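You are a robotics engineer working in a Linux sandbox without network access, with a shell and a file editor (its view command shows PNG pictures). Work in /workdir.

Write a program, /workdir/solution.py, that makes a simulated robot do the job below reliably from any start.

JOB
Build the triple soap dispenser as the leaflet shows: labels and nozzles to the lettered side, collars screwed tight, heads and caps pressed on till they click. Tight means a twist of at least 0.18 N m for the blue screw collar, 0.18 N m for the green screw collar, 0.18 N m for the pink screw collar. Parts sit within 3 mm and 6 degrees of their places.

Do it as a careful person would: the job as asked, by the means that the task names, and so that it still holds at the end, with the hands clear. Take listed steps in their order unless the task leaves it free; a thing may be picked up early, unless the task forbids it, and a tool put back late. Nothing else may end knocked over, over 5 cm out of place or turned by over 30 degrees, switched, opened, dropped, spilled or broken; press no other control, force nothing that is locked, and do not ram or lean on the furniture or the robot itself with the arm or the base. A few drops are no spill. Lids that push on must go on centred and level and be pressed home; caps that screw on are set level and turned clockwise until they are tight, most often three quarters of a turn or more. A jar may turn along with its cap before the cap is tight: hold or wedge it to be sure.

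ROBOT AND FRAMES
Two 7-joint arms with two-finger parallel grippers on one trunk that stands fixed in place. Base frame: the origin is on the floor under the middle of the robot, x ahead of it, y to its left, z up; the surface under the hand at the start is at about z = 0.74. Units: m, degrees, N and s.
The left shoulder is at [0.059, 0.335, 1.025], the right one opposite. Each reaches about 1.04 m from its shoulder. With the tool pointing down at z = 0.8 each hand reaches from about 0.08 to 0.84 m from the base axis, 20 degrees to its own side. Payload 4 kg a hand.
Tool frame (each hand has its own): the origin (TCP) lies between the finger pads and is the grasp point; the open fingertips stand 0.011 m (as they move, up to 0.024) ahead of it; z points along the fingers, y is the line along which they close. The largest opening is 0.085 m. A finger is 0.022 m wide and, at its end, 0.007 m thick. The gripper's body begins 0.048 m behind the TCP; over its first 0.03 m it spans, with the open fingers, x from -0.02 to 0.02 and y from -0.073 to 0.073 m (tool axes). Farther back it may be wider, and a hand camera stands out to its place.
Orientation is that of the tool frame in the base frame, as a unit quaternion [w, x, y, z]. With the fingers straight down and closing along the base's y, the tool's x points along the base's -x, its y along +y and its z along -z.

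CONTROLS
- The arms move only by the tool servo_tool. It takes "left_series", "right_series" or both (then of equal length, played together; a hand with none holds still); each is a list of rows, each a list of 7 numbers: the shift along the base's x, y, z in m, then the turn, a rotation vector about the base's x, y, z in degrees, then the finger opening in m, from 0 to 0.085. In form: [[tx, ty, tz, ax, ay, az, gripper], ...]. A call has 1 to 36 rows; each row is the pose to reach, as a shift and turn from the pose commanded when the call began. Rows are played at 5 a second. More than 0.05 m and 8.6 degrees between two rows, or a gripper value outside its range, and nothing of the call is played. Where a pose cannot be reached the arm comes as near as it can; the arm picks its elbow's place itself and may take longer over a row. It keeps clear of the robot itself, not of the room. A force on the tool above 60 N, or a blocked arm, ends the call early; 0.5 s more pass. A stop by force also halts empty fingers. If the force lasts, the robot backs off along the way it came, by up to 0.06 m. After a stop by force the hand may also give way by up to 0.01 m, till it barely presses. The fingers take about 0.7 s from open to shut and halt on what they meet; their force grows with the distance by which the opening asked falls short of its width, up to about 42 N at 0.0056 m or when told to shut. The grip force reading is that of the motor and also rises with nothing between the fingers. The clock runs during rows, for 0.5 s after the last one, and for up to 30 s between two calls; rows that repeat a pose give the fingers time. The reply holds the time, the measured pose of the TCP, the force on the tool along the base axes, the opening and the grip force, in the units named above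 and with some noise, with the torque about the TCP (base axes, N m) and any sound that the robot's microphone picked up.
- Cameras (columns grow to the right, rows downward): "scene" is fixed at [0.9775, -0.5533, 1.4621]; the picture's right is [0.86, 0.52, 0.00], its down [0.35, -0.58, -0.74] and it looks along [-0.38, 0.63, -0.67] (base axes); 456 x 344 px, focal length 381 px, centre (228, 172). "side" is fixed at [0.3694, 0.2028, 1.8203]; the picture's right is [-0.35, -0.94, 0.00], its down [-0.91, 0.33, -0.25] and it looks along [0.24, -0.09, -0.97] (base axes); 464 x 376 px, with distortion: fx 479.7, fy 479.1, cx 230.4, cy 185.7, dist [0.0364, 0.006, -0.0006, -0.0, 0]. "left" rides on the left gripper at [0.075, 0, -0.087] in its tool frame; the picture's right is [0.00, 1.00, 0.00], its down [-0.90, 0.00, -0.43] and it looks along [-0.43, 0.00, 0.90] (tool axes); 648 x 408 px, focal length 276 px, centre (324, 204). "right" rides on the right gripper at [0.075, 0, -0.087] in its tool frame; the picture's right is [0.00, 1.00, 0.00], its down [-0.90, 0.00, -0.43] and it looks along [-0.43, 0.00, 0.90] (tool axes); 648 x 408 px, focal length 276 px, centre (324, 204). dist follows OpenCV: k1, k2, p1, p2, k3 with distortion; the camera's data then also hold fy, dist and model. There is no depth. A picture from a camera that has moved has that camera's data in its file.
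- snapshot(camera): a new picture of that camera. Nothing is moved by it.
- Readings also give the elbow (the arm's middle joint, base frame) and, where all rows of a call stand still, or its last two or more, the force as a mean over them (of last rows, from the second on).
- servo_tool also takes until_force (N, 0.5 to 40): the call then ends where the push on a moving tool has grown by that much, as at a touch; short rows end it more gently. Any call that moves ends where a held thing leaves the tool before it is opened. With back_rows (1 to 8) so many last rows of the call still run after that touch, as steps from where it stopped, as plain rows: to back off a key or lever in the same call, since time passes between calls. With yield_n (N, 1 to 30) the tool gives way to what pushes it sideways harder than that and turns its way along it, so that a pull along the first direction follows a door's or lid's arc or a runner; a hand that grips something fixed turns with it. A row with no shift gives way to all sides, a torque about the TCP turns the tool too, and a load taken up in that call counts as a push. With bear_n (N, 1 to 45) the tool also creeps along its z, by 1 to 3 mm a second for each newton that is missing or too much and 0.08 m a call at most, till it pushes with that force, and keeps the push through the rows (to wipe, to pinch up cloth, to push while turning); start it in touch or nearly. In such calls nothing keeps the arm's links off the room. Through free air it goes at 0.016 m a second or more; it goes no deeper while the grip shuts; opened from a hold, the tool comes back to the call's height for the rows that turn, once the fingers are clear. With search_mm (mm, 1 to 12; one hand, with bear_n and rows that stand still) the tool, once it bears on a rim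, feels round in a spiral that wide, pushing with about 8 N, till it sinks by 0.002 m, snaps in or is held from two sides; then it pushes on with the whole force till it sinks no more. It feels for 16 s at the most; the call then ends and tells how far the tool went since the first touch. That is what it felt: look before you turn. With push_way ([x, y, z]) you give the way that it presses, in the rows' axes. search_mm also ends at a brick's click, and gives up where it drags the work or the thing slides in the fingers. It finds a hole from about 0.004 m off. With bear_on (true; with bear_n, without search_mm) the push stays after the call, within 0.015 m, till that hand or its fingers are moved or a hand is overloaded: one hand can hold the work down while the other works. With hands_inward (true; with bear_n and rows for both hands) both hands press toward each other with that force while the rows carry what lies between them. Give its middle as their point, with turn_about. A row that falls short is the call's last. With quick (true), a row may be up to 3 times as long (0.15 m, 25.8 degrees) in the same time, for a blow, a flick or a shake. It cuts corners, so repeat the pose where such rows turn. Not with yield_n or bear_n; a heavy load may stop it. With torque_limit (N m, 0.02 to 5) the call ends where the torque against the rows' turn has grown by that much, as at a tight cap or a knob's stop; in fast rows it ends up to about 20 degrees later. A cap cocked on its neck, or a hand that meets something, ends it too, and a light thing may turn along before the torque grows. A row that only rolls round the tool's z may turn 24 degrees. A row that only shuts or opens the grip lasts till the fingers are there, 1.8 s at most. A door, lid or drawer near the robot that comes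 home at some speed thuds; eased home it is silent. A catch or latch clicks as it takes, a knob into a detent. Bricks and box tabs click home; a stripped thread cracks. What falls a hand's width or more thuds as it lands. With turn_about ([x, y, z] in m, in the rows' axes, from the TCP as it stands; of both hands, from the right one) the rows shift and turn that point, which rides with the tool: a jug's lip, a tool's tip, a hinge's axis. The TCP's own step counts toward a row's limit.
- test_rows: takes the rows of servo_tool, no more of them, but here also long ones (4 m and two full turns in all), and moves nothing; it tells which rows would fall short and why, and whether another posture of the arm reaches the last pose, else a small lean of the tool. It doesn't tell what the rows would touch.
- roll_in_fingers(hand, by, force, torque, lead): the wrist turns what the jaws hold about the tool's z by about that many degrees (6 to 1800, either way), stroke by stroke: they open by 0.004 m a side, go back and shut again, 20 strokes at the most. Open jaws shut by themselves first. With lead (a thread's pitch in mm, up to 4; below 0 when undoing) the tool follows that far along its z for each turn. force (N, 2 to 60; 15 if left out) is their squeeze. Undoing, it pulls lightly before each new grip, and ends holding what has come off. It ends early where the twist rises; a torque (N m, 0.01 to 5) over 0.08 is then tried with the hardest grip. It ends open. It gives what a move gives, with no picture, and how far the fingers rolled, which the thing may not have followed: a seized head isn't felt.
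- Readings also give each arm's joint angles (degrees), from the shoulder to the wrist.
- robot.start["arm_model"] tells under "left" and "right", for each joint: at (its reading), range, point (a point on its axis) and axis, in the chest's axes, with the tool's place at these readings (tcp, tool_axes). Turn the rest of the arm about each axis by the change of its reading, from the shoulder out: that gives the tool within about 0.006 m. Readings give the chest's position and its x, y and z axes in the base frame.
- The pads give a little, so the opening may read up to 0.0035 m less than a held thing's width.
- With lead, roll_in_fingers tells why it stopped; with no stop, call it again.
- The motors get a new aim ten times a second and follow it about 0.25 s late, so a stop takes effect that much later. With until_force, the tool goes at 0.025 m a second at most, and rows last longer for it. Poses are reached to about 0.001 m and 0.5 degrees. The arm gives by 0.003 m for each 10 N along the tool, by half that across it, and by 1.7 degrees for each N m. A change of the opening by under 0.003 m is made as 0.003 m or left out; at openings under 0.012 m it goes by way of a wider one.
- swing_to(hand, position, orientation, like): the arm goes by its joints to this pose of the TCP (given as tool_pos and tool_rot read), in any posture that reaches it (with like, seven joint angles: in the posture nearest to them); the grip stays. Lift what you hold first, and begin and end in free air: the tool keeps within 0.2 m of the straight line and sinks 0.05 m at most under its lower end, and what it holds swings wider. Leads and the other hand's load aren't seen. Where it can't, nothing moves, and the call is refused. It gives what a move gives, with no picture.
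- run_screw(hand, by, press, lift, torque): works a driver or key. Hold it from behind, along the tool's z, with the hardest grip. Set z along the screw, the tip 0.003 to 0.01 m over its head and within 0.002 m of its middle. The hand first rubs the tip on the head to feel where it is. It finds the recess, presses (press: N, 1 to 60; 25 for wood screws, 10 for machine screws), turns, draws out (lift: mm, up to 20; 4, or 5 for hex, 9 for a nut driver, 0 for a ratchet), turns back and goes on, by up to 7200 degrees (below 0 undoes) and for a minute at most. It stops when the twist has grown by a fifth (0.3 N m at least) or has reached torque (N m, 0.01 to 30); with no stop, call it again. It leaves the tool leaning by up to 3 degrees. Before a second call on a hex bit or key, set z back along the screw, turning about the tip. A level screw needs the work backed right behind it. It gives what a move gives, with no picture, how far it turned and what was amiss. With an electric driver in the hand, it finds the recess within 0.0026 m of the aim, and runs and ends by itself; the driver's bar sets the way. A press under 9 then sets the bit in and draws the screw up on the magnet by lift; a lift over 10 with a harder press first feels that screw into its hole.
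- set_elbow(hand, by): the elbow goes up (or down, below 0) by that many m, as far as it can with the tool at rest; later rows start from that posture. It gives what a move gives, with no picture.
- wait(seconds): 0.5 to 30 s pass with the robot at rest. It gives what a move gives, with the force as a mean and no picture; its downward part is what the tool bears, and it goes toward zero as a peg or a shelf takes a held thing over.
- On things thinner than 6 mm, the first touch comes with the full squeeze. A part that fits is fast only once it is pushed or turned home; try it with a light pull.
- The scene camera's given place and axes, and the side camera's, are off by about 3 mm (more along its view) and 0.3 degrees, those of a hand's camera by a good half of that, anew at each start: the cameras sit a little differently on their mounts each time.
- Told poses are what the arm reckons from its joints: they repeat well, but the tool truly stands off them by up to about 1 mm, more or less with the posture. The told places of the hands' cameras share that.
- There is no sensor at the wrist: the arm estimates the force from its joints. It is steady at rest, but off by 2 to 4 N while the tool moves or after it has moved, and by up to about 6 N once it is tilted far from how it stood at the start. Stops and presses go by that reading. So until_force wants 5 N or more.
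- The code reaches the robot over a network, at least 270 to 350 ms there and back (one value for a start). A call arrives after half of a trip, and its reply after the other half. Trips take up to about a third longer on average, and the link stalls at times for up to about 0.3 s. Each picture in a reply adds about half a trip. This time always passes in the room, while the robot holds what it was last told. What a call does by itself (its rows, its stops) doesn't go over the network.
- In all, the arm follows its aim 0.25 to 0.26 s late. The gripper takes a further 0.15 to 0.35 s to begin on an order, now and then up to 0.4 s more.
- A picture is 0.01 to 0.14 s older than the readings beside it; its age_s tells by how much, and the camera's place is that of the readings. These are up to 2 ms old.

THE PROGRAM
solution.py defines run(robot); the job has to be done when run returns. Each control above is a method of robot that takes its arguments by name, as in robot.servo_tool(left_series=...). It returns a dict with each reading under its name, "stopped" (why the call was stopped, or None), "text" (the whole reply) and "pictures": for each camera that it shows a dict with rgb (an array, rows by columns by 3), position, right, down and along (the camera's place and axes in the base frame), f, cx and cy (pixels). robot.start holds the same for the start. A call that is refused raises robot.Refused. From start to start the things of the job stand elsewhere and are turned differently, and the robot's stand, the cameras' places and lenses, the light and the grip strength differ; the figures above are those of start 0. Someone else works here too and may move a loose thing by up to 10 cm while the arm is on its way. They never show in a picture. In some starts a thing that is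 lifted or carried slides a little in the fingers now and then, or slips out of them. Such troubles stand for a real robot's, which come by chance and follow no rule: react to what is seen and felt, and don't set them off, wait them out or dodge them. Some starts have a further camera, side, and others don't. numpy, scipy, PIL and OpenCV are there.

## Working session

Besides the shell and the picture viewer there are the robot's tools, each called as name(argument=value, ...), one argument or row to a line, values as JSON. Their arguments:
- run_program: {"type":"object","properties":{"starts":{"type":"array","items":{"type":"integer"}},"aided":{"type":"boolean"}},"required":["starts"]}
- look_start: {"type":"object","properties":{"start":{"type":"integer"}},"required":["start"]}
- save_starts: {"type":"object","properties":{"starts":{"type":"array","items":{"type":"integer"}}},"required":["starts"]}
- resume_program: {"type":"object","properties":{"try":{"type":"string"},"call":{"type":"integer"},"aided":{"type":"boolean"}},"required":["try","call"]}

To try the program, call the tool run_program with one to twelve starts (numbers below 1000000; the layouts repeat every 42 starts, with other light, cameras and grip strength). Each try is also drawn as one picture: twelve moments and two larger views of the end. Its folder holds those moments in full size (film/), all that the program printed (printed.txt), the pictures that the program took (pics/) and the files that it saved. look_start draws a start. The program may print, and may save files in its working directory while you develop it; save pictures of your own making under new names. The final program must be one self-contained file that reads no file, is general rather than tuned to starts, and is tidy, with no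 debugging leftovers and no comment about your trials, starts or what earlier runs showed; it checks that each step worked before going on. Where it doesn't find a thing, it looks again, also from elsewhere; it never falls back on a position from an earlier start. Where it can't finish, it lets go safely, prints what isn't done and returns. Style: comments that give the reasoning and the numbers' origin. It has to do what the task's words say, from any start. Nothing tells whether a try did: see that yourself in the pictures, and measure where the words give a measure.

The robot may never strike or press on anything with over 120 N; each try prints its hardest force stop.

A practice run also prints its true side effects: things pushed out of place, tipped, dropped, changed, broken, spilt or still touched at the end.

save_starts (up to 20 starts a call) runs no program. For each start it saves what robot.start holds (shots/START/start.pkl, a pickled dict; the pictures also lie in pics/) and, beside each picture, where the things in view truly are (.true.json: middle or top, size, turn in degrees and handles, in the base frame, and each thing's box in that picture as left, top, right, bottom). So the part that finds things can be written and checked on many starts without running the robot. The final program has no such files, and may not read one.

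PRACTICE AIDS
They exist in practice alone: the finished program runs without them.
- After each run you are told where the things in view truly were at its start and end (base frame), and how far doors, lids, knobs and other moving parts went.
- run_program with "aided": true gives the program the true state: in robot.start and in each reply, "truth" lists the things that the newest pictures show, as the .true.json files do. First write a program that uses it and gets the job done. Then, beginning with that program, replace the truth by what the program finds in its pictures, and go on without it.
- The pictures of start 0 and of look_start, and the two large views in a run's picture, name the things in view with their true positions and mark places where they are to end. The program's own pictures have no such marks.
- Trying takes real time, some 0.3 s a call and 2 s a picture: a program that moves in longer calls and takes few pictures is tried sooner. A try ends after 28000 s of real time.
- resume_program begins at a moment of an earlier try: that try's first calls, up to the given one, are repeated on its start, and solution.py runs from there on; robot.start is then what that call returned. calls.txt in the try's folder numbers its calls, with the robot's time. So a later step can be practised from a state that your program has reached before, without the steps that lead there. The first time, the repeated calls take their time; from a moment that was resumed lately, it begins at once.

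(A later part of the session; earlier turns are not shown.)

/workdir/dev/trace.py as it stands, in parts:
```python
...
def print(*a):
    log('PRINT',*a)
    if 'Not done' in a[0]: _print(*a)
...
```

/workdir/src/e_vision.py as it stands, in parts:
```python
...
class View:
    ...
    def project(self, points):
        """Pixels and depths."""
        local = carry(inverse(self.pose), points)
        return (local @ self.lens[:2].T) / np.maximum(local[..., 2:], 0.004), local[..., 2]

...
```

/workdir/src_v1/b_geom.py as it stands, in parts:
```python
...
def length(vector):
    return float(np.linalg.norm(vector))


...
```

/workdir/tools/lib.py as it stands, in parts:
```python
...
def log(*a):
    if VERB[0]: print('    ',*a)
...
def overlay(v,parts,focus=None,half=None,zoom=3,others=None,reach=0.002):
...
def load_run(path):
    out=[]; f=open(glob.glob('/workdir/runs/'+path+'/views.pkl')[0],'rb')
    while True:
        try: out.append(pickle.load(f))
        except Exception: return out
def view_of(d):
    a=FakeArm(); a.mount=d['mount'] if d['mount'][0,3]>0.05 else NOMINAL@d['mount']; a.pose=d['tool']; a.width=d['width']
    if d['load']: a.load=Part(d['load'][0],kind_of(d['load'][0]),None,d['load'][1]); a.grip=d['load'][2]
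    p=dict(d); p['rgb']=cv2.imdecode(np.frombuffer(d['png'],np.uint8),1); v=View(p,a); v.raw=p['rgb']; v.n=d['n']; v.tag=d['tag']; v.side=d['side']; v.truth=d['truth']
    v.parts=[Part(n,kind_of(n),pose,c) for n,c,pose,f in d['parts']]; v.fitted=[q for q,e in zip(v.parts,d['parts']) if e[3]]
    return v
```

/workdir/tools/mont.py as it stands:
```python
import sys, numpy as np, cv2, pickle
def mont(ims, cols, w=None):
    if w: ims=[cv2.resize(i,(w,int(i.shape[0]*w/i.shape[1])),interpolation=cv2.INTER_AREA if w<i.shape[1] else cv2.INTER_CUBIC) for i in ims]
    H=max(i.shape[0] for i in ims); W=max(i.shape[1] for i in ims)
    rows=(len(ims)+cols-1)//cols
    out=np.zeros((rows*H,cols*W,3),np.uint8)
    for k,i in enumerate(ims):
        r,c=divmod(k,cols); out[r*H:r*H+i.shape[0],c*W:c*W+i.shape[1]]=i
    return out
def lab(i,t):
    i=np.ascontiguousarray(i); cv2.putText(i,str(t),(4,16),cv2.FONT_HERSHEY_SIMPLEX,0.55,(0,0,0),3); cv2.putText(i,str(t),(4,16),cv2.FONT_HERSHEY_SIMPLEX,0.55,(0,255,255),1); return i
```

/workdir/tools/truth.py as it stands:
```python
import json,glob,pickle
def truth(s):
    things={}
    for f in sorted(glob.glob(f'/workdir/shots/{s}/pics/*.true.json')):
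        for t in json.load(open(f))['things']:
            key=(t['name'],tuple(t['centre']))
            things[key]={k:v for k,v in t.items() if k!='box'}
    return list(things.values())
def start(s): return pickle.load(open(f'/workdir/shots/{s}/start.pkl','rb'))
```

```bash
cd /workdir && cat src/j_job.py
```

```text
# ------------------------------------------------------------------------------------------------
# The job
# ------------------------------------------------------------------------------------------------

class Step:
    """One part to fit: its foot goes to `x` and `z` in the stand's frame, centred on the `host`
    below it if there is one. It may first meet something `entry` higher, has passed every rim once
    it is `inside` higher, and rests `proud` higher until it is pressed. All in mm, as felt with the parts."""

    def __init__(self, name, kind, colour, x, z, entry, inside, proud=0.0, host=None):
        self.name, self.kind, self.colour, self.host = name, kind, colour, host
        self.x, self.z, self.entry, self.inside, self.proud = np.divide((x, z, entry, inside, proud), 1e3)
        self.plan = None        # by which a part was put in


STEPS = ([Step(f"{colour} bottle", BOTTLE, colour, x, 8, 22, 10) for colour, x in zip(COLOURS, POCKETS)]
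         + [Step("yoke", YOKE, "slate", 0, 93.5, 27, 4.5)]
         + [Step(f"{side} cap", CAP, "black", x, 101.5, 12, 5.2, proud=1.7) for side, x in zip(("left", "right"), POSTS)]
         + [Step(f"{colour} bottle's insert", INSERT, "white", x, 42.5, 78, 30, host=BOTTLE) for colour, x in zip(COLOURS, POCKETS)]
         + [Step(f"{colour} collar", COLLAR, colour, x, 113.8, 49, 4, host=BOTTLE) for colour, x in zip(COLOURS, POCKETS)]
         + [Step(f"{colour} head", HEAD, colour, x, 152, 11, 6, proud=1.2, host=COLLAR) for colour, x in zip(COLOURS, POCKETS)])

# Where to try next when a part lands on a rim, in mm along the tool's level x and y. The fits leave
# 0.7 mm of play or more, and depth along the camera's view (x) is seen worst.
RETRIES = ((0, 0), (0, 0), (0.8, 0), (-0.8, 0), (0, 0.8), (0, -0.8), (1.6, 0.6), (-1.6, -0.6), (1.6, -0.6), (-1.6, 0.6))
PITCH = 0.003       # of the collar's thread, which is two turns long
TIGHT = 0.3         # N m; the job asks for 0.18, and the fingers slip at 0.5 or more
ATTEMPTS = 16       # for each step; turning a fallen part the right way up takes up to three of them
DETOUR = {0: 0, 20: 4, 55: 30, 82: 15, 90: 15, 180: 30}      # the cost of putting a part aside at this lean


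class Job:
    def __init__(self, robot):
        self.bench, self.setbacks = Bench(robot), (Setback, robot.Refused)
        self.upset = False      # whether the hands have yet to come clear after a setback
        self.in_hand = None     # the plan by which the load goes into its place, while that holds good

    def host_of(self, step):
        pocket = carry(self.bench.stand.pose, (step.x, 0, 0))
        return min((part for part in self.bench.fitted if part.kind is step.host),
                   key=lambda part: length(part.pose[:2, 3] - pocket[:2]))

    def place_of(self, step):
        place = self.bench.stand.pose @ frame((step.x, 0, step.z))
        if step.host:
            place[:2, 3] = self.host_of(step).pose[:2, 3]
        return place

    def persist(self, action):
        """Repeats the action till it tells that it is done."""
        for _ in range(ATTEMPTS):
            try:
                if self.upset:
                    self.recover()
                if action():
                    return
            except self.setbacks as why:
                print(f"Setback: {why}")
                self.upset = True
        raise Stuck("it went wrong too often")

    def advance(self, step):
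        """Gets the step done, or else one move nearer to that."""
        if not step.plan:
            self.bring(step)
        if step.plan:
            self.secure(step)
        return bool(step.plan)

    @staticmethod
    def as_held(arm):
        return [Plan(0, arm.load, arm, inverse(arm.grip), arm.opening)]

    def bring(self, step):
        """Takes a part, unless one is in hand, to its place or to where it can be taken better."""
        bench = self.bench
        arm = next((arm for arm in bench.arms if arm.load), None)
        if arm:
            plan = self.in_hand and arm.holds(arm.load.kind) and self.direct(step, self.as_held(arm))
            plan, self.in_hand = plan or self.aside_at_once(self.as_held(arm)), plan
        else:
            for part in bench.missing():
                bench.find(part)
            bench.find_front(bench.stand)
            plan, direct = self.choose(step)
            self.take(plan)
            self.in_hand = plan if direct else None
        if self.in_hand:
            self.put(step, plan)
        else:
            self.set_down(plan)

    def recover(self):
        """Ends with the hands above the parts, holding nothing but a load that is still there."""
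        bench = self.bench
        for arm in bench.arms:
            arm.call("wait", seconds=1.0)       # fingers that have lost their load take 0.7 s to shut
            if arm.load and arm.width < 0.003:
                bench.lose(arm.load, arm.pose[:3, 3])
                arm.load = None
            elif not arm.load and arm.opening == 0 and arm.width > 0.003:
                arm.set_fingers(arm.width + 0.008)
            if not arm.load:
                bench.withdraw(arm)
        self.upset = False

    # -- choosing --------------------------------------------------------------------------------

    def takings(self, part, lean=0, cloud=None, thorough=False):
        """The ways to take a part so that it can be brought to this lean. Odd holds are tried only if
        the usual ones are poor."""
        arms, cloud = self.bench.arms, self.bench.cloud(part) if cloud is None else cloud
        usual = standing_holds(part.kind) if (part.stands and not lean) or part.kind.flats else fallen_holds(part, lean)
        plans = takings(arms, part, usual, cloud)
        if thorough and not part.kind.flats and all(plan.cost > 9 for plan in plans):
            plans += takings(arms, part, fallen_holds(part, lean, cramped=True), cloud)
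        return plans

    def direct(self, step, plans):
        """The best of the plans that leads into the step's place, turned any way that looks the same."""
        ends = [self.place_of(step) @ upright(0, 0, 0, yaw) for yaw in range(0, 360, step.kind.period or 15)]
        return plans and best_plan(plans, lambda hold: ends, self.bench.cloud(plans[0].part), step.entry + 0.04)

    def open_spots(self, part, count=5):
        """Places on the table with the most room round them, near where both arms reach best, and
        far enough from its edges for a round part to roll a little."""
        xy = Ground((0.3, -0.45, 0.75, 0.45), 0.02).xy.reshape(-1, 2)
        xy = xy[self.bench.room.holds(xy, part.kind.size + 0.04)]
        room = KDTree(self.bench.cloud(part)[:, :2]).query(xy)[0] - part.kind.size
        worth = np.where(room > 0.005, np.minimum(room, 0.08) - 0.15 * np.linalg.norm(xy - (0.5, 0), axis=1), -np.inf)
        spots = []
        while len(spots) < count and worth.max(initial=-np.inf) > -np.inf:
            spots.append(xy[worth.argmax()])
            worth[np.linalg.norm(xy - spots[-1], axis=1) < 0.1] = -np.inf
        return spots

    def aside(self, plans, lean, wanted=lambda end: True):
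        """The best of the plans that leads to an open spot, with the part at this lean."""
        if not plans:
            return None
        part, spots = plans[0].part, self.open_spots(plans[0].part)
        plan = best_plan(plans, lambda hold: [resting(part.kind, hold, lean, xy, yaw) for xy in spots for yaw in range(0, 360, 30)],
                         self.bench.cloud(part), 0.06, wanted)
        if plan:
            plan.cost += DETOUR[lean]
        return plan

    def aside_at_once(self, plans):
        plan = cheapest(self.aside(plans, lean) for lean in plans[0].part.kind.rests)
        if not plan:
            raise Stuck(f"there is no room to put the {plans[0].part.name} down")
        return plan

    def onward(self, step, part, limit):
        """The best way to put the part aside such that the next grip gets it further for under `limit`."""
        costs, best = {}, None

        def helps(end):
            there, lean = part.at(end), lean_of(end)
            key = (*np.round(there.middle[:2], 2), *np.round(end[:2, 2], 1), round(yaw_of(end) / 20) if part.kind.period else 0)
            if key not in costs:
                plans = self.takings(there, 90 if lean > 135 else 0, self.bench.cloud(part))
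                plan = self.direct(step, plans) if part.stands or part.kind is INSERT else cheapest(plans)
                costs[key] = plan.cost if plan else math.inf
            return costs[key] < limit

        for lean in part.kind.rests:
            if not best or best.cost > DETOUR[lean] + 3:
                best = cheapest([best, self.aside(self.takings(part, lean, thorough=True), lean, helps if part.stands or lean > 45 else lambda end: True)])
        return best

    def choose(self, step):
        """A plan, and whether it leads into the step's place. Where no one grip suits both ends, or the
        part has fallen over, it leads to an open spot; where no grip reaches, it makes room."""
        bench = self.bench
        parts = [part for part in bench.loose if (part.kind, part.colour) == (step.kind, step.colour)]
        if step.kind is BOTTLE and parts[0].stands:
            bench.find_front(parts[0])
        plan = cheapest(self.direct(step, self.takings(part)) for part in parts if part.stands or part.kind is INSERT)
        if plan:
            return plan, True
        plan = cheapest(self.onward(step, part, 9) for part in parts) or cheapest(self.onward(step, part, math.inf) for part in parts)
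        for other in sorted(bench.loose, key=lambda other: length(other.middle - parts[0].middle))[1:4]:
            if not plan and not other.racked and length(other.middle - parts[0].middle) < other.kind.size + 0.1:
                plan = cheapest(self.aside(self.takings(other, lean), lean) for lean in other.kind.rests)
        if not plan:
            raise Stuck(f"no grip reaches the {parts[0].name}")
        return plan, False

    # -- taking and setting down -----------------------------------------------------------------

    def take(self, plan):
        bench, arm, part, kind = self.bench, plan.arm, plan.part, plan.part.kind
        log("TAKE", part.name, arm.side, "cost", round(plan.cost, 1), "tilt", round(tool_tilt(part.pose @ plan.hold)), round(tool_tilt(plan.end @ plan.hold)), "lean", round(lean_of(part.pose)), round(lean_of(plan.end)), "roll", round(arm.roll(part.pose @ plan.hold)), round(arm.roll(plan.end @ plan.hold)))
        arm.opening = plan.opening
        bench.travel(arm, shifted(part.pose @ plan.hold, z=0.1))
        for height, reach in ((0.035, 0.005), (0.0, 0.003)):
            view = arm.look()
            bench.take_stock(view)
            if bench.missing():
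                raise Setback(f"the {bench.missing()[0].name} is not where it was")
            bench.insist_on(part, [view], reach)
            for other in bench.loose:
                if height and other is not part and length(other.middle - part.middle) < 0.13:
                    bench.refit(other, [view])
            if clearance(part.pose @ plan.hold, plan.opening, bench.cloud(part)) < 0.001:
                raise Setback(f"there is less room round the {part.name} than it seemed")
            arm.descend(arm.above(part.pose @ plan.hold, height), within=0.002 if height else 0.001)
        arm.set_fingers(0)
        if not arm.holds(kind):
            arm.shunned.append(arm.pose)
            bench.lose(part)
            raise Setback(f"the fingers did not close on the {part.name}")
        arm.load, part.racked = part, False
        arm.grip = arm.seat = squared(inverse(arm.pose) @ part.pose, kind)

    def let_go(self, arm):
        part, arm.load = arm.load, None
        arm.set_fingers(part.kind.width + 0.008)

    def set_down(self, plan):
        """It may settle or roll as it is let go, so it is then looked for anew."""
        bench, arm, tool = self.bench, plan.arm, plan.end @ inverse(plan.arm.grip)
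        bench.travel(arm, shifted(tool, z=0.03), low=True)
        arm.descend(shifted(tool, z=0.02))
        arm.feel_to(shifted(tool, z=-0.001), force=7, step=0.005)
        log("SET DOWN", round((arm.pose[2, 3] - tool[2, 3]) * 1e3, 1))
        self.let_go(arm)
        bench.lose(plan.part, carry(plan.end, plan.part.kind.middle))
        arm.move(arm.pose @ frame((0, 0, -0.025)), step=0.01, within=0.006)
        bench.withdraw(arm)

    # -- fitting ---------------------------------------------------------------------------------

    def measure_place(self, step, views, reach):
        """A host stands within a millimetre of its pocket's middle."""
        self.bench.measure_build(views, reach)
        if step.host:
            host = self.host_of(step)
            host.pose = frame((*carry(self.bench.stand.pose, (step.x, 0, 0))[:2], host.pose[2, 3]), host.pose[:3, :3])
            self.bench.refit(host, views, 0.002)

    def put(self, step, plan):
        """Sets the load into its place, presses it home if it snaps, and lets go."""
        bench, arm, part = self.bench, plan.arm, plan.part
        spin = upright(0, 0, 0, yaw_of(plan.end) - yaw_of(self.place_of(step)))

        def seated(above=0.0):
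            return shifted(self.place_of(step) @ spin @ inverse(arm.grip), z=above)

        bench.travel(arm, seated(step.entry + 0.035), low=True)
        views = [arm.look()]
        bench.measure_load(arm, views[-1])
        self.measure_place(step, views, 0.005)
        if part.kind in (BOTTLE, YOKE):     # they hide their own place
            outline = np.array([(x, y, 0.001) for x in np.linspace(-1, 1, 7) * part.kind.shape.radius * 0.7 for y in (-0.024, 0, 0.024)])
            views += bench.look_at(carry(self.place_of(step) @ frame((0, 0, step.entry + 0.002)), outline))
            bench.measure_load(arm, views[-1])
            self.measure_place(step, views, 0.003)
            bench.travel(arm, seated(step.entry + 0.035), low=True)
        arm.clicked = False
        for x, y in RETRIES:
            if arm.pose[2, 3] > seated(step.entry + 0.016)[2, 3]:
                arm.descend(seated(step.entry + 0.012))
            views = views[-2:] + [arm.look()]
            bench.measure_load(arm, views[-1])
            self.measure_place(step, views, 0.002)
            aim = shifted(seated(), *(turn((0, 0, tool_yaw(arm.pose))) @ (x / 1e3, y / 1e3, 0)))
            arm.move(shifted(aim, z=step.entry + 0.004), step=0.01, within=0.0004)
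            log("aim", np.round((arm.pose[:3, 3] - aim[:3, 3])[:2] * 1e3, 1), np.round(turn_between(aim, arm.pose), 1))
            idle = arm.force
            arm.feel_to(shifted(aim, z=-0.008), force=8, step=0.004)
            log("TOUCH", x, round((arm.pose[2, 3] - aim[2, 3] - step.proud) * 1e3, 1), np.round((arm.pose[:3, 3] - aim[:3, 3])[:2] * 1e3, 1), np.round(arm.force - idle, 1))
            if not arm.holds(part.kind):
                raise Setback(f"the {part.name} has slipped in the fingers")
            if arm.pose[2, 3] - aim[2, 3] < step.inside:
                break
            arm.rise(aim[2, 3] + step.entry + 0.008)
        else:
            self.in_hand = None
            arm.shunned.append(arm.pose)
            raise Setback(f"the {part.name} does not go in")
        if step.proud:
            arm.press((14, 20, 20, 25, 25, 30), idle)       # from 22 to 30 N on, it slides in the fingers
        self.let_go(arm)
        part.pose, step.plan = self.place_of(step) @ spin, plan
        bench.loose.remove(part)
        bench.fitted.append(part)

    def take_back(self, step):
        """Counts the step's part as loose again."""
        self.bench.fitted.remove(step.plan.part)
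        self.bench.loose.append(step.plan.part)
        step.plan = None

    def check_fitted(self, step):
        """Sees that the part has stayed in its place. The yoke hardly shows against the stand, but was
        felt to go down over pins and necks, which it cannot leave. A head cannot be turned after its click."""
        bench, arm, part = self.bench, step.plan.arm, step.plan.part
        bench.withdraw(arm)
        view = arm.look()
        bench.measure_build([view], 0.002)
        if part.kind is not YOKE and not bench.refit(part, [view], 0.003) and not bench.refit(part, bench.look_round(part.middle, 0.02), 0.003):
            self.take_back(step)
            bench.lose(part)
            raise Setback(f"the {part.name} has not stayed in its place")
        log("FITTED", part.name, np.round((part.pose - self.place_of(step))[:2, 3] * 1e3, 1), round(wrap(yaw_of(part.pose) - yaw_of(self.place_of(step)), part.kind.period or 1), 1), arm.clicked)
        if part.kind is HEAD and not arm.clicked and abs(wrap(yaw_of(part.pose) - yaw_of(bench.stand.pose))) > 3:
            self.take_back(step)
            raise Setback(f"the {part.name} has turned")

    def secure(self, step):
        self.check_fitted(step)
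        if step.proud and not step.plan.arm.clicked:
            self.press_on_top(step.plan)
            self.check_fitted(step)
        if step.kind is COLLAR:
            self.screw(step)

    def press_on_top(self, plan):
        """With the shut fingertips, as upright as can be, and their lowest edge over the part's axis."""
        arm, part = plan.arm, plan.part
        hold = (cheapest(takings([arm], part, standing_holds(part.kind), self.bench.cloud(part))) or plan).hold
        axes = (part.pose @ hold)[:3, :3]
        edge = 0.011 * np.sign(axes[2, 0]) if abs(axes[2, 0]) > 0.1 else 0.0
        tool = frame(carry(part.pose, (0, 0, part.kind.shape.height)), axes) @ frame((edge, 0, -fingertips(0)))
        log("TOP", round(tool_tilt(tool)))
        arm.opening = 0.0
        self.bench.travel(arm, shifted(tool, z=0.03))
        arm.descend(shifted(tool, z=0.008))
        idle = arm.force
        arm.feel_to(shifted(tool, z=-0.005), force=6, step=0.004)
        arm.press((14, 20, 25, 30, 35, 40, 45, 45), idle)
        if not arm.clicked:
            raise Setback(f"the {part.name} has not clicked")

    def stroke_for(self, collar):
        """The arm and the holds, 8 degrees apart, of the best clockwise stroke round the collar. Far
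        from the shoulder only a tilted tool reaches, and only over part of the circle."""
        cloud = nearby(self.bench.cloud(collar), carry(collar.pose, (0, 0, 0)))
        low, best = shifted(collar.pose, z=-2 * PITCH), (-math.inf, None, None)
        for arm, tilt in itertools.product(self.bench.arms, (0, 10, -10, 20, -20, 30, -30)):
            start = arm.bearing(collar.pose[:3, 3]) - yaw_of(collar.pose) + arm.sign * 160 + 144
            holds = [tool_on(COLLAR, start - 8 * k, tilt) for k in range(37)]
            free = [arm.reaches(low @ hold) and arm.reaches(shifted(low @ hold, z=0.07)) and arm.stretch(low @ hold) > 0.32
                    and clearance(low @ hold, COLLAR.width + 0.002, cloud) > 0.0008 for hold in holds]
            for first, count in itertools.product(range(37), range(8, 26)):
                if first + count <= 37 and all(free[first:first + count]):
                    worth = count - abs(tilt) / 2.5 - abs(first + count / 2 - 18) / 4 - 10 * abs(arm.stretch(low @ holds[first]) - 0.52)
                    best = max(best, (worth, arm, holds[first:first + count]), key=lambda entry: entry[0])
        if not best[1]:
            raise Stuck(f"no grip can turn the {collar.name}")
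        return best[1:]

    def stroke(self, arm, collar, holds, way):
        """Grips the collar, turns it along the holds (way 1) or back (way -1), and lets go. Gives the
        angle and the last twist, counted from the reading of the open hand."""
        holds, idle = holds[::way], arm.twist
        arm.move(shifted(arm.pose, z=0.004), shifted(collar.pose @ holds[0], z=0.004), collar.pose @ holds[0], within=0.001, if_needed=True)
        arm.set_fingers(0)
        if not arm.holds(COLLAR):
            raise Setback(f"the fingers did not close on the {collar.name}")
        # The tool follows the lead with half a millimetre of push; the last two holds are kept for tightening.
        poses = [shifted(collar.pose @ hold, z=-0.0005 - way * PITCH * 8 * k / 360) for k, hold in enumerate(holds[:-2])]
        stopped = arm.play(poses[1:] + poses[-1:], torque_limit=TIGHT if way > 0 else 1.5)["stopped"]
        angle = wrap(tool_yaw(poses[0]) - tool_yaw(arm.pose) - 150 * way) + 150 * way
        # The hand springs back from that stop, so the collar is tightened by plain steps of 3 degrees.
        for _ in range(8):
            if way > 0 and (stopped or arm.twist - idle > TIGHT / 2) and arm.twist - idle < 1.5 * TIGHT:
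                arm.play([nudge(np.array([0, 0, 0, 0, 0, -3.0]), collar.pose[:3, 3]) @ arm.pose] * 2)
        loaded = arm.twist
        arm.set_fingers(COLLAR.width + 0.008)
        collar.pose = shifted(collar.pose, z=-PITCH * angle / 360)
        log("stroke", round(angle), bool(stopped), idle, loaded, arm.twist, round((arm.pose[2, 3] - poses[0][2, 3]) * 1e3, 1))
        return angle, loaded - arm.twist

    def screw(self, step):
        """The collar is tight after about 720 degrees. If it stops well before that it is cocked, and
        if it goes on much longer the thread has not taken: then it is undone and set on anew."""
        bench, collar = self.bench, step.plan.part
        arm, holds = self.stroke_for(collar)
        log("SCREW", arm.side, len(holds), "tilt", round(180 - lean_of(holds[0])), "roll", round(arm.roll(collar.pose @ holds[0])))
        arm.opening = COLLAR.width + 0.008
        bench.travel(arm, shifted(collar.pose @ holds[0], z=0.07))
        view = arm.look()
        bench.measure_build([view], 0.004)
        bench.refit(collar, [view], 0.002)
        arm.descend(collar.pose @ holds[0])

        def turned():
            return (self.place_of(step)[2, 3] - collar.pose[2, 3]) / PITCH * 360

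        while turned() < 1150:
            angle, twist = self.stroke(arm, collar, holds, 1)
            if twist >= TIGHT and (turned() > 660 or angle < 20):       # an early stop is tried with a fresh grip
                break
        log("TIGHT", round(turned()))
        if 400 < turned() < 1150:
            return bench.withdraw(arm)
        while turned() > -60:
            if self.stroke(arm, collar, holds, -1)[0] > -20:
                raise Stuck(f"the {collar.name} is jammed")
        collar.pose[2, 3] = self.place_of(step)[2, 3]
        self.take_back(step)
        raise Setback(f"the {collar.name} did not run down its thread")

    def stand_down(self):
        """Puts down what is still held, if need be on whatever is below, and takes the hands away."""
        for arm in self.bench.arms:
            with contextlib.suppress(Stuck, *self.setbacks):
                if arm.load:
                    self.set_down(self.aside_at_once(self.as_held(arm)))
            with contextlib.suppress(*self.setbacks):
                if arm.load:
                    arm.feel_to(shifted(arm.pose, z=TABLE - arm.pose[2, 3]), force=7)
                    self.let_go(arm)
                self.bench.withdraw(arm)
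                arm.park()


def run(robot):
    job, steps = Job(robot), list(STEPS)
    try:
        job.persist(job.bench.survey)
        while steps:
            job.persist(functools.partial(job.advance, steps[0]))
            steps.pop(0)
        print("The dispenser is built.")
    except Stuck as why:
        print(f"Stopped, because {why}. Not done: {', '.join(step.name for step in steps)}.")
    finally:
        job.stand_down()
```

```bash
cd /workdir && python3 tools/odd.py '027_start116' | tail -30; python3 tools/odd.py '027_start119' | tail -30; python3 tools/odd.py '027_start120' | tail -12; python3 tools/odd.py '027_start123' | tail -12; python3 tools/odd.py '027_start117' | tail -14
```

```text
== 027_start116
 273 yoke left c3.6 t-10 -10 | T25.6
 334 cap left c2.8 t0 0 | TD F:cap0
 399 cap left c3.1 t10 10 | L#48[0.5,-0.7,-3.7]t180 L#49[-0.2,-0.6,-3.7]t180 #50[0.3,-0.5,3.0]t180y0 T12.8 T12.7 T12.8 T12.7 T12.8 T12.6 T12.9 T12.7 T12.9 T12.9 [the cap does not go in] F:cap0
 555 cap left c2.8 t0 0 | L#65[-0.1,-0.4,-0.5]t180 L#66[-0.3,-1.4,-0.5]t180 #67[1.6,0.3,0.3]t179y0 T9.5 T9.6 T9.5 T9.8 T9.6 T9.7 T9.5 T9.6 T9.6 T9.9 [the cap does not go in] F:cap0
 718 cap left c2.8 t0 0 | L#82[-0.1,-0.2,-4.0]t180 L#83[0.1,-0.9,-4.0]t180 #84[0.0,-0.3,2.3]t180y0 T12.3 T12.5 T12.1 T12.3 T12.1 T12.0 T12.1 T12.0 T12.1 T12.1 [the cap does not go in] F:cap0
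 875 cap left c2.9 t0 0 | L#99[-0.1,0.1,-3.8]t180 L#100[0.1,-0.1,-3.8]t180 #101[-0.6,-0.2,3.0]t180y0 T12.9 T12.6 T12.9 T12.6 T12.6 T12.6 T12.6 T12.7 T12.4 T12.7 [the cap does not go in] F:cap0
 1032 cap left c3.1 t-10 -10 | L#116[0.3,-0.3,-3.8]t180 L#117[-0.4,-0.0,-3.8]t180 #118[0.1,-0.3,3.0]t180y0 T12.8 T12.9 T12.9 T12.9 T13.0 T12.9 T12.6 T12.8 T12.7 T12.7 [the cap does not go in] F:cap0
 1190 cap left c3.1 t-10 -10 | L#133[-0.1,-0.8,-3.6]t180 L#134[0.0,-0.4,-3.6]t180 #135[-0.2,0.8,3.3]t180y0 T12.5 T12.5 T12.5 T12.5 T12.7 T12.6 T12.4 T12.4 T12.4 T12.4 [the cap does not go in] F:cap0
 1349 cap left c3.1 t0 0 | L#150[-0.1,-0.6,-0.5]t180 L#151[-1.7,0.0,-0.5]t180 #152[2.1,0.2,0.0]t180y0 T9.7 T9.9 T9.9 T9.6 T9.6 T9.7 T9.7 T9.5 T9.8 T9.9 [the cap does not go in] F:cap0
 1505 cap left c3.1 t10 10 | L#167[0.1,-0.5,-0.5]t180 L#168[-0.2,0.9,-0.5]t180 #169[1.6,0.1,0.2]t180y0 T9.7 T9.7 T9.7 T9.9 T9.5 T9.7 T9.5 T9.8 T9.7 T9.8 [the cap does not go in] [Stopped, because it went wrong too often. Not done: left cap, right ca]
== 027_start119
 86 blue bottle left c0.4 t0 0 | TD F:bot89
 148 blue bottle left c5.3 t44 -45 lean 89 0 |  156 reply servo_tool [] ['left hand out of reach, approached as far as the arm can: row 18 (row 18: joint 6 at its end (1 is at the shoulder); short   157 reply servo_tool [] ['left hand out of reach, approached as far as the arm can: row 1 (row 1: joint 6 at its end (1 is at the shoulder); short by  158 reply servo_tool [] ['l
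 166 blue bottle left c5.3 t-44 45 lean 89 0 | DROP@187 F:bot89
 213 blue bottle left c7.3 t-44 45 lean 89 0 | F:bot0
 353 green bottle right c0.9 t0 0 |  422 reply servo_tool [] ['right hand out of reach, approached as far as the arm can: row 9 (row 9: the arm would meet the other arm; short by 0.008 m  423 reply servo_tool [] ['right hand out of reach, approached as far as the arm can: row 1 (row 1: the arm would meet the other arm; short by 0.009 m  424 reply servo_tool [] ['r
== 027_start120
 | F:cap93
 131 blue bottle left c0.5 t0 0 | TD F:bot90
 196 blue bottle right c10.9 t-30 60 lean 90 0 | DROP@227 F:bot89
 260 blue bottle right c10.0 t-29 60 lean 89 0 | F:bot0
 565 cap left c2.8 t-10 -10 | TD F:cap0
 626 cap left c2.7 t0 0 | b4
 684 cap right c11.5 t41 -32 lean 93 20 | L#75[-4.6,4.7,-1.7]t0 L#76[-4.6,4.7,-1.7]t0 [the fingers did not close on the cap] F:cap90 [Stopped, because no grip reaches the cap. Not done: right cap, blue bo]
== 027_start123
 166 green bottle left c1.7 t-10 -10 | TD F:bot90 [Stopped, because no grip reaches the green bottle. Not done: green bot]
== 027_start117
 94 blue bottle left c2.7 t-20 -20 | TD F:bot0
 161 blue bottle left c2.8 t-20 -20 | #24[0.2,0.4,0.0]t1y-4
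 225 green bottle left c3.7 t-30 -30 | DROP@245 F:bot0
 485 cap right c4.4 t-20 -20 | T5.5 T6.2 b4
 558 insert right c4.8 t10 10 | TD F:ins82
 793 insert right c7.8 t-37 45 lean 82 0 | 
 843 blue collar right c2.0 t0 0 | TD F:col179
 909 blue collar right c21.3 t44 -45 lean 179 90 | F:col90
 980 blue collar left c6.7 t-45 45 lean 90 0 | F:col0
 1515 blue head right c1.6 t0 0 | #137[-0.1,-1.4,0.7]t2y5 yaw6.4
 1566 green head right c1.5 t10 10 | TD [Stopped, because the green head is nowhere to be seen. Not done: green]
```

```bash
cd /workdir && cat tools/showat.py tools/lib.py tools/t_fallen.py tools/cases.py; grep -n -A14 'TESTDROP cap' runs/027_start116/log.txt | cut -c1-220; grep -E '^ *[0-9]+ cap \[' runs/027_start116/log.txt
```

```text
exec(open('/workdir/tools/lib.py').read())
# showat.py half kindname run:n ... : crop around the fitted part of this kind nearest the tool
ims=[]; half=int(sys.argv[1]); cache={}
for a in sys.argv[3:]:
    run,n=a.split(':'); D=cache.setdefault(run,None) or load_run(run); cache[run]=D; v=view_of(D[int(n)])
    q=min((p for p in v.parts if sys.argv[2] in p.name),key=lambda p:length(p.pose[:2,3]-v.tool[:2,3]))
    foc=carry(q.pose,(0,0,q.kind.shape.height-0.01)) if q.kind is not STAND else v.tool[:3,3]-(0,0,0.03)
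    ims.append(overlay(v,(v.held+v.fitted)*int(os.environ.get('O',1)),foc,half,600/2/half,others=v.parts,reach=0.002))
cv2.imwrite('/workdir/view/held.png',np.vstack([np.hstack((ims+[0*ims[0]]*3)[k:k+3]) for k in range(0,len(ims),3)]))
import sys,time,glob,pickle,os; sys.path.insert(0,'/workdir/tools')
from truth import *
from mont import *
VERB=[0]
def log(*a):
    if VERB[0]: print('    ',*a)
for f in sorted(glob.glob('/workdir/src/*.py'))+['/workdir/dev/truthworld.py']: exec(compile(open(f).read(),f,'exec'))
NOMINAL=frame((0.075,0,-0.087),turn((-20,-20,88.33)))
class FakeArm:
    def __init__(s): s.mount=NOMINAL.copy(); s.load=None
def mkview(p,arms):
    a=arms.setdefault(p['side'],FakeArm()); a.pose=p['tool']; a.width=p['width']; v=View(p,a); v.raw=p['rgb']; v.side=p['side']; v.tag=p.get('tag'); return v
def survey(s):
    d=pickle.load(open(glob.glob(f'/workdir/runs/018_start{s}/survey.pkl')[0],'rb')); arms={}
    V=[mkview(p,arms) for p in d['pics'] if p['side']!='scene']
    return V,arms,parts_from_truth(truth(s))
SS=[0,5,7,10,14,19,23,24,29,33,37,41]
def overlay(v,parts,focus=None,half=None,zoom=3,others=None,reach=0.002):
    im=np.uint8(np.clip(v.rgb*165,0,255))[...,::-1]
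    if focus is None: x0=y0=0; x1,y1=v.size
    else:
        c=v.project(np.array([focus]))[0][0]; x0,y0=int(c[0]-half),int(c[1]-half); x1,y1=x0+2*half,y0+2*half
    M=np.array([[zoom,0,-x0*zoom+(zoom-1)/2],[0,zoom,-y0*zoom+(zoom-1)/2]],float)
    out=cv2.warpAffine(np.ascontiguousarray(im),M,(int((x1-x0)*zoom),int((y1-y0)*zoom)),flags=cv2.INTER_CUBIC)
    for p in parts:
        e=Edges(p,v,reach,parts if others is None else others)
        if len(e.off)==0: continue
        px=v.project(e.points)[0]@M[:,:2].T+M[:,2]
        for q,o,w in zip(px,e.off,e.weight):
            cv2.circle(out,(int(q[0]*16),int(q[1]*16)),20,(0,255,0) if abs(o)<1 and w>.3 else (0,255,255) if w<=.3 else (0,0,255),-1,cv2.LINE_AA,4)
    return out
KINDS={'bottle':BOTTLE,'yoke':YOKE,'cap':CAP,'insert':INSERT,'collar':COLLAR,'head':HEAD,'stand':STAND,'rack':RACK,'rest':TRESTLE}
def kind_of(n): return KINDS[n.split()[-1]]
def load_run(path):
    out=[]; f=open(glob.glob('/workdir/runs/'+path+'/views.pkl')[0],'rb')
    while True:
        try: out.append(pickle.load(f))
        except Exception: return out
def view_of(d):
    a=FakeArm(); a.mount=d['mount'] if d['mount'][0,3]>0.05 else NOMINAL@d['mount']; a.pose=d['tool']; a.width=d['width']
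    if d['load']: a.load=Part(d['load'][0],kind_of(d['load'][0]),None,d['load'][1]); a.grip=d['load'][2]
    p=dict(d); p['rgb']=cv2.imdecode(np.frombuffer(d['png'],np.uint8),1); v=View(p,a); v.raw=p['rgb']; v.n=d['n']; v.tag=d['tag']; v.side=d['side']; v.truth=d['truth']
    v.parts=[Part(n,kind_of(n),pose,c) for n,c,pose,f in d['parts']]; v.fitted=[q for q,e in zip(v.parts,d['parts']) if e[3]]
    return v
import sys; sys.path.insert(0,'/workdir/tools')
from lib import *
C=pickle.load(open('/workdir/cases.pkl','rb'))
class R:
    def holds(s,xy,m=0): return np.ones(xy.shape[:-1],bool)
sel=[int(a) for a in sys.argv[1:]] or range(len(C)); ims=[]
for i in sel:
    c=C[i]; V=[view_of(d) for d in c['ds']]; K=kind_of(c['name'])
    p=Part(c['name'],K,None,{'cap':'black','insert':'white','yoke':'slate'}.get(c['name'],c['name'].split()[0])); known=V[0].parts
    t=time.time(); amount,pt=sighting(p,V,known,R(),(*(c['c'][:2]-.06),*(c['c'][:2]+.06)))
    L=[]; import lib; lib.log=lambda *a:L.append(a[1])
    ok=recognise(p,V,known,pt); pose=p.pose=p.pose if ok else frame(pt); sup,fill=L[0][0][1],L[0][0][3]
    e=carry(pose,(0,-0.012*(K is HEAD),K.shape.height/2))-c['c']
    bad=length(e)>.003 or abs(lean_of(pose)-c['tilt'])>8
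    gap=min([L[0][0][0]-l[0] for l in L[0] if abs(l[4]-L[0][0][4])>30]+[1])
    if bad or len(sel)<15 or sup<.6 or gap<.1 or amount<.3: print(i,c['name'],f"amt {amount:.2f} sup {sup:.2f} fill {fill:.2f} gap {gap:.2f} err",np.round(e*1e3,1),round(lean_of(pose)),c['tilt'],f"{time.time()-t:.1f}s",'BAD'*bad)
    if bad or len(sel)<15: ims+=[lab(overlay(v,[p],c['c'],h:=(44 if K.shape.height<.05 else 110),88/h,others=known),i) for v in V]
if ims: cv2.imwrite('/tmp/m.png',mont(ims,6))
from lib import *
import re
def cases():
    out=[]
    for path in sorted(glob.glob('/workdir/runs/023_start*')):
        D=load_run(path.split('/')[-1])
        for m in re.finditer(r'CASE ([a-z ]+) (\d+) \[([^\]]*)\] (\d+) (-?[\d.]+)',open(path+'/log.txt').read()):
            c=np.array([float(x) for x in m.group(3).split(',')]); n=int(m.group(2))
            ds=[d for d in D[n:n+3] if d['tag']=='run']
            if c[2]<0.73 or not ds: continue
            key={'cap':'lock','insert':'insert'}.get(m.group(1),m.group(1).split()[-1])
            ts=[t for d in ds for t in d['truth'] or [] if key in t['name'] and length(t['centre']-c)<0.1 and (m.group(1).split()[0] in t['name'] or key in('lock','insert'))]
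            ts.sort(key=lambda t:length(t['centre']-c))
            moved=max([length(np.array(t['centre'])-c) for t in ts if t['name']==ts[0]['name'] and key not in('lock','insert')]+[0])
            out.append(dict(s=int(path.split('start')[-1]),name=m.group(1),c=c,tilt=int(m.group(4)),yaw=float(m.group(5)),ds=ds,D=D,moved=moved))
    return out
185:   370 TESTDROP cap
186-   370 PRINT Setback: the held thing left the tool (test)
187-   376 travel 7 [0.927 0.923 0.918] 
188-   380 # 44 left look_at 
189-   380 sighting cap 0.68 [ 0.481 -0.002  0.75 ]
190-   380 travel 5 [0.918 0.918 0.918] 
191-   385 # 45 left look_at 
192-   385 travel 24 [0.919 0.919 0.918] 
193-   394 # 46 left look_at 
194-   394 travel 9 [0.919 0.919 0.918] 
195-   399 # 47 left look_at 
196-   399 cap [(1.05, 0.87, 174, 0.72, 1), (1.03, 0.84, 191, 0.75, 179), (1.03, 0.84, 191, 0.75, 179), (0.83, 0.64, 173, 0.79, 2)]
197-   399 FOUND cap [ 0.478 -0.004  0.754] 0
198-   399 TAKE cap left cost 3.1 tilt 10 10 lean 0 0 roll 59 74
199-   399 travel 31 [0.918 0.917 0.916] 
   399 cap [(1.05, 0.87, 174, 0.72, 1), (1.03, 0.84, 191, 0.75, 179), (1.03, 0.84, 191, 0.75, 179), (0.83, 0.64, 173, 0.79, 2)]
   555 cap [(1.15, 0.97, 176, 0.74, 0), (1.15, 0.97, 176, 0.74, 0), (1.08, 0.89, 189, 0.75, 179), (1.08, 0.89, 189, 0.75, 179)]
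   718 cap [(1.1, 0.92, 173, 0.71, 1), (1.1, 0.92, 173, 0.71, 1), (1.03, 0.85, 188, 0.73, 179), (1.03, 0.85, 188, 0.73, 179)]
   875 cap [(1.13, 0.95, 174, 0.72, 1), (1.13, 0.95, 174, 0.72, 1), (1.13, 0.95, 174, 0.71, 1), (1.07, 0.89, 186, 0.73, 179)]
  1032 cap [(1.14, 0.96, 176, 0.72, 1), (1.14, 0.96, 176, 0.72, 1), (1.14, 0.96, 176, 0.72, 1), (1.09, 0.91, 185, 0.73, 178)]
  1190 cap [(1.12, 0.94, 175, 0.7, 1), (1.12, 0.94, 175, 0.7, 1), (1.12, 0.94, 175, 0.7, 1), (1.07, 0.89, 186, 0.73, 179)]
  1349 cap [(1.14, 0.96, 175, 0.72, 0), (1.14, 0.96, 175, 0.72, 0), (1.14, 0.96, 175, 0.72, 0), (1.05, 0.86, 183, 0.74, 179)]
  1505 cap [(1.14, 0.95, 176, 0.73, 0), (1.09, 0.9, 189, 0.75, 179), (1.09, 0.9, 189, 0.75, 179), (0.86, 0.69, 162, 0.68, 28)]
```

```bash
cd /workdir && cat > /tmp/s1.py <<'E'
exec(open('/workdir/tools/lib.py').read())
def crop(v,c,half=22,zoom=7,gain=2.2):
    p=v.project(np.array([c]))[0][0]; x0,y0=int(p[0]-half),int(p[1]-half)
    im=np.uint8(np.clip(v.rgb*165*gain,0,255))[...,::-1]
    M=np.array([[zoom,0,-x0*zoom],[0,zoom,-y0*zoom]],float)
    return cv2.warpAffine(np.ascontiguousarray(im),M,(2*half*zoom,)*2,flags=cv2.INTER_CUBIC)
D=load_run('027_start116'); ims=[]
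for n in (45,46,47,48,49):
    v=view_of(D[n]); t=min((t for t in v.truth if 'lock' in t['name']),key=lambda t:length(np.array(t['centre'][:2])-(0.478,-0.004))); ims.append(crop(v,t['centre']))
D=load_run('027_start120')
import re
L=open('/workdir/runs/027_start120/log.txt').read()
for m in re.finditer(r'FOUND cap.*',L): print(m.group(0))
i=L.index('TESTDROP cap'); ns=[int(x) for x in re.findall(r'# (\d+)',L[i:])][1:6]
for n in ns:
    v=view_of(D[n]); ts=[t for t in v.truth if 'lock' in t['name'] and t['tilt']<5]; t=min(ts,key=lambda t:length(np.array(t['centre'][:2])-v.tool[:2,3])); ims.append(crop(v,t['centre']))
cv2.imwrite('/workdir/view/held.png',np.vstack([np.hstack(ims[:5]),np.hstack(ims[5:])]))
E
python3 /tmp/s1.py
```

```text
FOUND cap [ 0.464 -0.2    0.751] 93
FOUND cap [0.719 0.261 0.751] 0
FOUND cap [ 0.634 -0.391  0.777] 90
```

View /workdir/view/held.png

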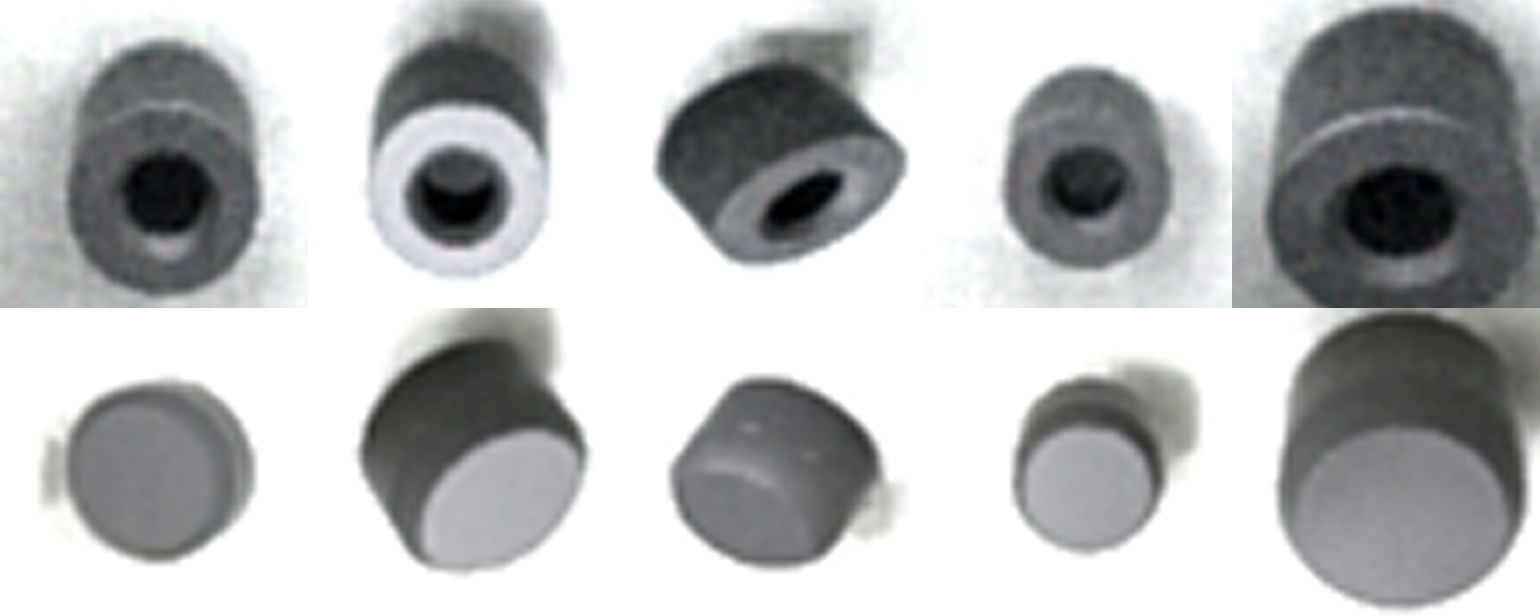

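```bash
cd /workdir && grep -n -E 'cap' runs/027_start120/log.txt | cut -c1-200 | head -60; tail -32 runs/027_start120/log.txt | cut -c1-200
```

```text
25:    68 cap 0.94 0.99 [0.74  0.156]
26:    68 cap 0.45 0.36 [0.684 0.334]
27:    68 cap 0.37 0.4 [0.472 0.103]
28:    68 cap 0.34 0.35 [ 0.95  -0.157]
45:    68 refit cap [-1.5  1.2  0. ] 1.0 58
51:    88 sighting cap 0.54 [ 0.474 -0.214  0.75 ]
58:   105 cap [(0.75, 0.63, 38, 0.47, 93), (0.71, 0.59, 41, 0.48, 88), (0.64, 0.52, 55, 0.49, 109), (0.54, 0.4, 67, 0.54, 127)]
59:   105 FOUND cap [ 0.464 -0.2    0.751] 93
199:   472 refit cap [-0.9 -0.6  0. ] 0.99 22
243:   565 TAKE cap left cost 2.8 tilt -10 -10 lean 0 0 roll 131 131
246:   574 refit cap [-0.2  0.1 -0. ] 1.0 54
248:   582 refit cap [-0.1 -0.6 -0. ] 0.86 58
250:   597 TESTDROP cap
254:   607 sighting cap 0.72 [0.718 0.262 0.75 ]
261:   626 cap [(1.07, 0.87, 168, 0.79, 0), (1.06, 0.86, 168, 0.79, 0), (1.02, 0.82, 163, 0.79, 4), (0.92, 0.72, 196, 0.79, 178)]
262:   626 FOUND cap [0.719 0.261 0.751] 0
263:   626 TAKE cap left cost 2.7 tilt 0 0 lean 0 0 roll 291 285
266:   638 refit cap [ 0.8 -0.7  0. ] 0.96 57
268:   646 refit cap [ 0.2  0.2 -0. ] 0.92 58
284:   684 refit cap [ 0.  -0.4  0. ] 0.78 49
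285:   684 FITTED cap [ 0.  -0.4] 0.0 True
286:   684 TAKE cap right cost 11.5 tilt 41 -32 lean 93 20 roll 100 145
291:   711 PRINT Setback: the fingers did not close on the cap
294:   724 sighting cap 0.45 [ 0.462 -0.198  0.75 ]
301:   745 cap [(0.46, 0.29, 92, 0.67, 154), (0.4, 0.2, 56, 0.8, 75), (0.39, 0.19, 67, 0.81, 114), (0.33, 0.16, 70, 0.7, 82)]
302:   745 sighting cap 0.4 [ 0.586 -0.254  0.75 ]
309:   762 cap [(0.39, 0.41, 63, -0.09, 151), (0.28, 0.31, 79, -0.13, 64), (0.26, 0.27, 68, -0.04, 98), (0.22, 0.23, 82, -0.04, 96)]
312:   768 sighting cap 0.45 [ 0.378 -0.186  0.75 ]
319:   784 cap [(0.34, 0.16, 77, 0.75, 29), (0.25, 0.04, 67, 0.8, 89), (0.21, 0.01, 54, 0.8, 26), (0.2, 0.0, 67, 0.81, 120)]
320:   784 sighting cap 0.39 [ 0.774 -0.358  0.75 ]
327:   800 cap [(0.9, 0.9, 10, 0.31, 93), (0.76, 0.71, 21, 0.46, 38), (0.73, 0.62, 16, 0.42, 104), (0.62, 0.55, 45, 0.29, 78)]
330:   807 sighting cap 0.52 [ 0.462 -0.698  0.75 ]
337:   826 cap [(0.2, 0.25, 118, -0.17, 47), (0.2, 0.25, 121, -0.18, 132), (0.17, 0.21, 131, -0.18, 133), (0.14, 0.17, 156, -0.1, 87)]
338:   826 sighting cap 0.49 [ 0.646 -0.402  0.75 ]
345:   848 cap [(0.56, 0.5, 102, 0.24, 90), (0.51, 0.48, 139, 0.12, 90), (0.49, 0.46, 122, 0.14, 90), (0.46, 0.4, 124, 0.21, 90)]
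346:   848 FOUND cap [ 0.634 -0.391  0.777] 90
347:   848 PRINT Stopped, because no grip reaches the cap. Not done: right cap, blue bottle's insert, green bottle's insert, pink bottle's insert, blue collar, green collar, pink collar, blue head, gr
   777 travel 15 [0.917 0.917 0.917] 
   784 # 87 right look_at 
   784 cap [(0.34, 0.16, 77, 0.75, 29), (0.25, 0.04, 67, 0.8, 89), (0.21, 0.01, 54, 0.8, 26), (0.2, 0.0, 67, 0.81, 120)]
   784 sighting cap 0.39 [ 0.774 -0.358  0.75 ]
   784 travel 10 [0.918 0.916 0.915] 
   789 # 88 right look_at 
   789 travel 17 [0.915 0.916 0.917] 
   796 # 89 right look_at 
   796 travel 7 [0.917 0.917 0.917] 
   800 # 90 right look_at 
   800 cap [(0.9, 0.9, 10, 0.31, 93), (0.76, 0.71, 21, 0.46, 38), (0.73, 0.62, 16, 0.42, 104), (0.62, 0.55, 45, 0.29, 78)]
   800 travel 8 [0.917 0.916 0.915] 
   807 # 91 right look_at 
   807 sighting cap 0.52 [ 0.462 -0.698  0.75 ]
   807 travel 16 [0.915 0.916 0.917] 
   814 # 92 right look_at 
   814 travel 18 [0.917 0.917 0.917] 
   820 # 93 right look_at 
   820 travel 14 [0.917 0.917 0.917] 
   826 # 94 right look_at 
   826 cap [(0.2, 0.25, 118, -0.17, 47), (0.2, 0.25, 121, -0.18, 132), (0.17, 0.21, 131, -0.18, 133), (0.14, 0.17, 156, -0.1, 87)]
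   826 sighting cap 0.49 [ 0.646 -0.402  0.75 ]
   826 travel 12 [0.917 0.917 0.917] 
   833 # 95 right look_at 
   833 travel 22 [0.917 0.916 0.914] 
   842 # 96 right look_at 
   842 travel 17 [0.915 0.916 0.917] 
   848 # 97 right look_at 
   848 cap [(0.56, 0.5, 102, 0.24, 90), (0.51, 0.48, 139, 0.12, 90), (0.49, 0.46, 122, 0.14, 90), (0.46, 0.4, 124, 0.21, 90)]
   848 FOUND cap [ 0.634 -0.391  0.777] 90
   848 PRINT Stopped, because no grip reaches the cap. Not done: right cap, blue bottle's insert, green bottle's insert, pink bottle's insert, blue collar, green collar, pink collar, blue head, green 
   860 END cpu 61
```

```bash
cd /workdir && sed -n 1,62p runs/027_start120/log.txt | cut -c1-160 | grep -v -E 'refit|travel'; cat > /tmp/s2.py <<'E'
exec(open('/workdir/tools/lib.py').read())
D=load_run(sys.argv[1]); ims=[]
for n in sys.argv[2:]:
    v=view_of(D[int(n)]); im=overlay(v,v.parts*int(os.environ.get('O',0)),zoom=1)
    ims.append(lab(im,n))
    if os.environ.get('T'): print(n,[(t['name'],t['centre'],t['tilt']) for t in v.truth if os.environ['T'] in t['name']])
cv2.imwrite('/workdir/view/held.png',np.vstack([np.hstack((ims+[0*ims[0]]*3)[k:k+2]) for k in range(0,len(ims),2)]))
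E
cp /tmp/s2.py tools/showviews.py; T=lock python3 tools/showviews.py 027_start120 12 13 14 15 75 77
```

```text
     9 # 0 left survey 
    14 # 1 left survey 
    19 # 2 left survey 
    24 # 3 left survey 
    30 # 4 left survey 
    34 # 5 left survey 
    43 # 6 right survey 
    48 # 7 right survey 
    53 # 8 right survey 
    58 # 9 right survey 
    64 # 10 right survey 
    68 # 11 right survey 
    68 blue bottle 0.81 0.86 [0.444 0.086]
    68 green bottle 0.76 0.76 [0.657 0.301]
    68 pink bottle 0.49 0.8 [0.755 0.074]
    68 rack 0.66 0.88 [ 0.621 -0.33 ]
    68 stand 0.6 0.79 [ 0.617 -0.007]
    68 yoke 0.57 0.72 [0.557 0.335]
    68 blue collar 0.77 0.91 [ 0.733 -0.1  ]
    68 green collar 0.45 0.93 [ 0.46  -0.195]
    68 pink collar 0.82 1.0 [ 0.766 -0.357]
    68 blue head 0.91 0.83 [ 0.441 -0.445]
    68 green head 0.68 0.93 [0.428 0.004]
    68 pink head 0.92 1.0 [ 0.501 -0.085]
    68 cap 0.94 0.99 [0.74  0.156]
    68 cap 0.45 0.36 [0.684 0.334]
    68 cap 0.37 0.4 [0.472 0.103]
    68 cap 0.34 0.35 [ 0.95  -0.157]
    68 blue bottle [(-0.35, 4.2), (0.0, 0.0), (-0.35, 4.0), (0.0, 0.0)]
    68 green bottle [(-0.35, 5.4), (0.0, 0.0), (0.0, 0.0), (0.61, 7.8)]
    68 pink bottle [(0.0, 0.0), (0.0, 0.0), (0.6, 9.0), (-0.35, 4.0)]
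    68 stand [(0.0, 0.0), (0.0, 0.0)]
    88 # 12 right look_at 
    88 sighting cap 0.54 [ 0.474 -0.214  0.75 ]
    94 # 13 right look_at 
   101 # 14 right look_at 
   105 # 15 right look_at 
   105 cap [(0.75, 0.63, 38, 0.47, 93), (0.71, 0.59, 41, 0.48, 88), (0.64, 0.52, 55, 0.49, 109), (0.54, 0.4, 67, 0.54, 127)]
   105 FOUND cap [ 0.464 -0.2    0.751] 93
   113 # 16 right look_at 
12 [('lock cap', [0.511, 0.017, 0.749], 0), ('lock cap', [0.738, 0.156, 0.749], 0)]
13 [('lock cap', [0.511, 0.017, 0.749], 0), ('lock cap', [0.738, 0.156, 0.749], 0)]
14 [('lock cap', [0.511, 0.017, 0.749], 0), ('lock cap', [0.738, 0.156, 0.749], 0)]
15 [('lock cap', [0.511, 0.017, 0.749], 0), ('lock cap', [0.738, 0.156, 0.749], 0)]
75 [('lock cap', [0.467, -0.041, 0.749], 0), ('lock cap', [0.63, 0.107, 0.851], 0)]
77 [('lock cap', [0.467, -0.041, 0.749], 0), ('lock cap', [0.63, 0.107, 0.851], 0)]
```

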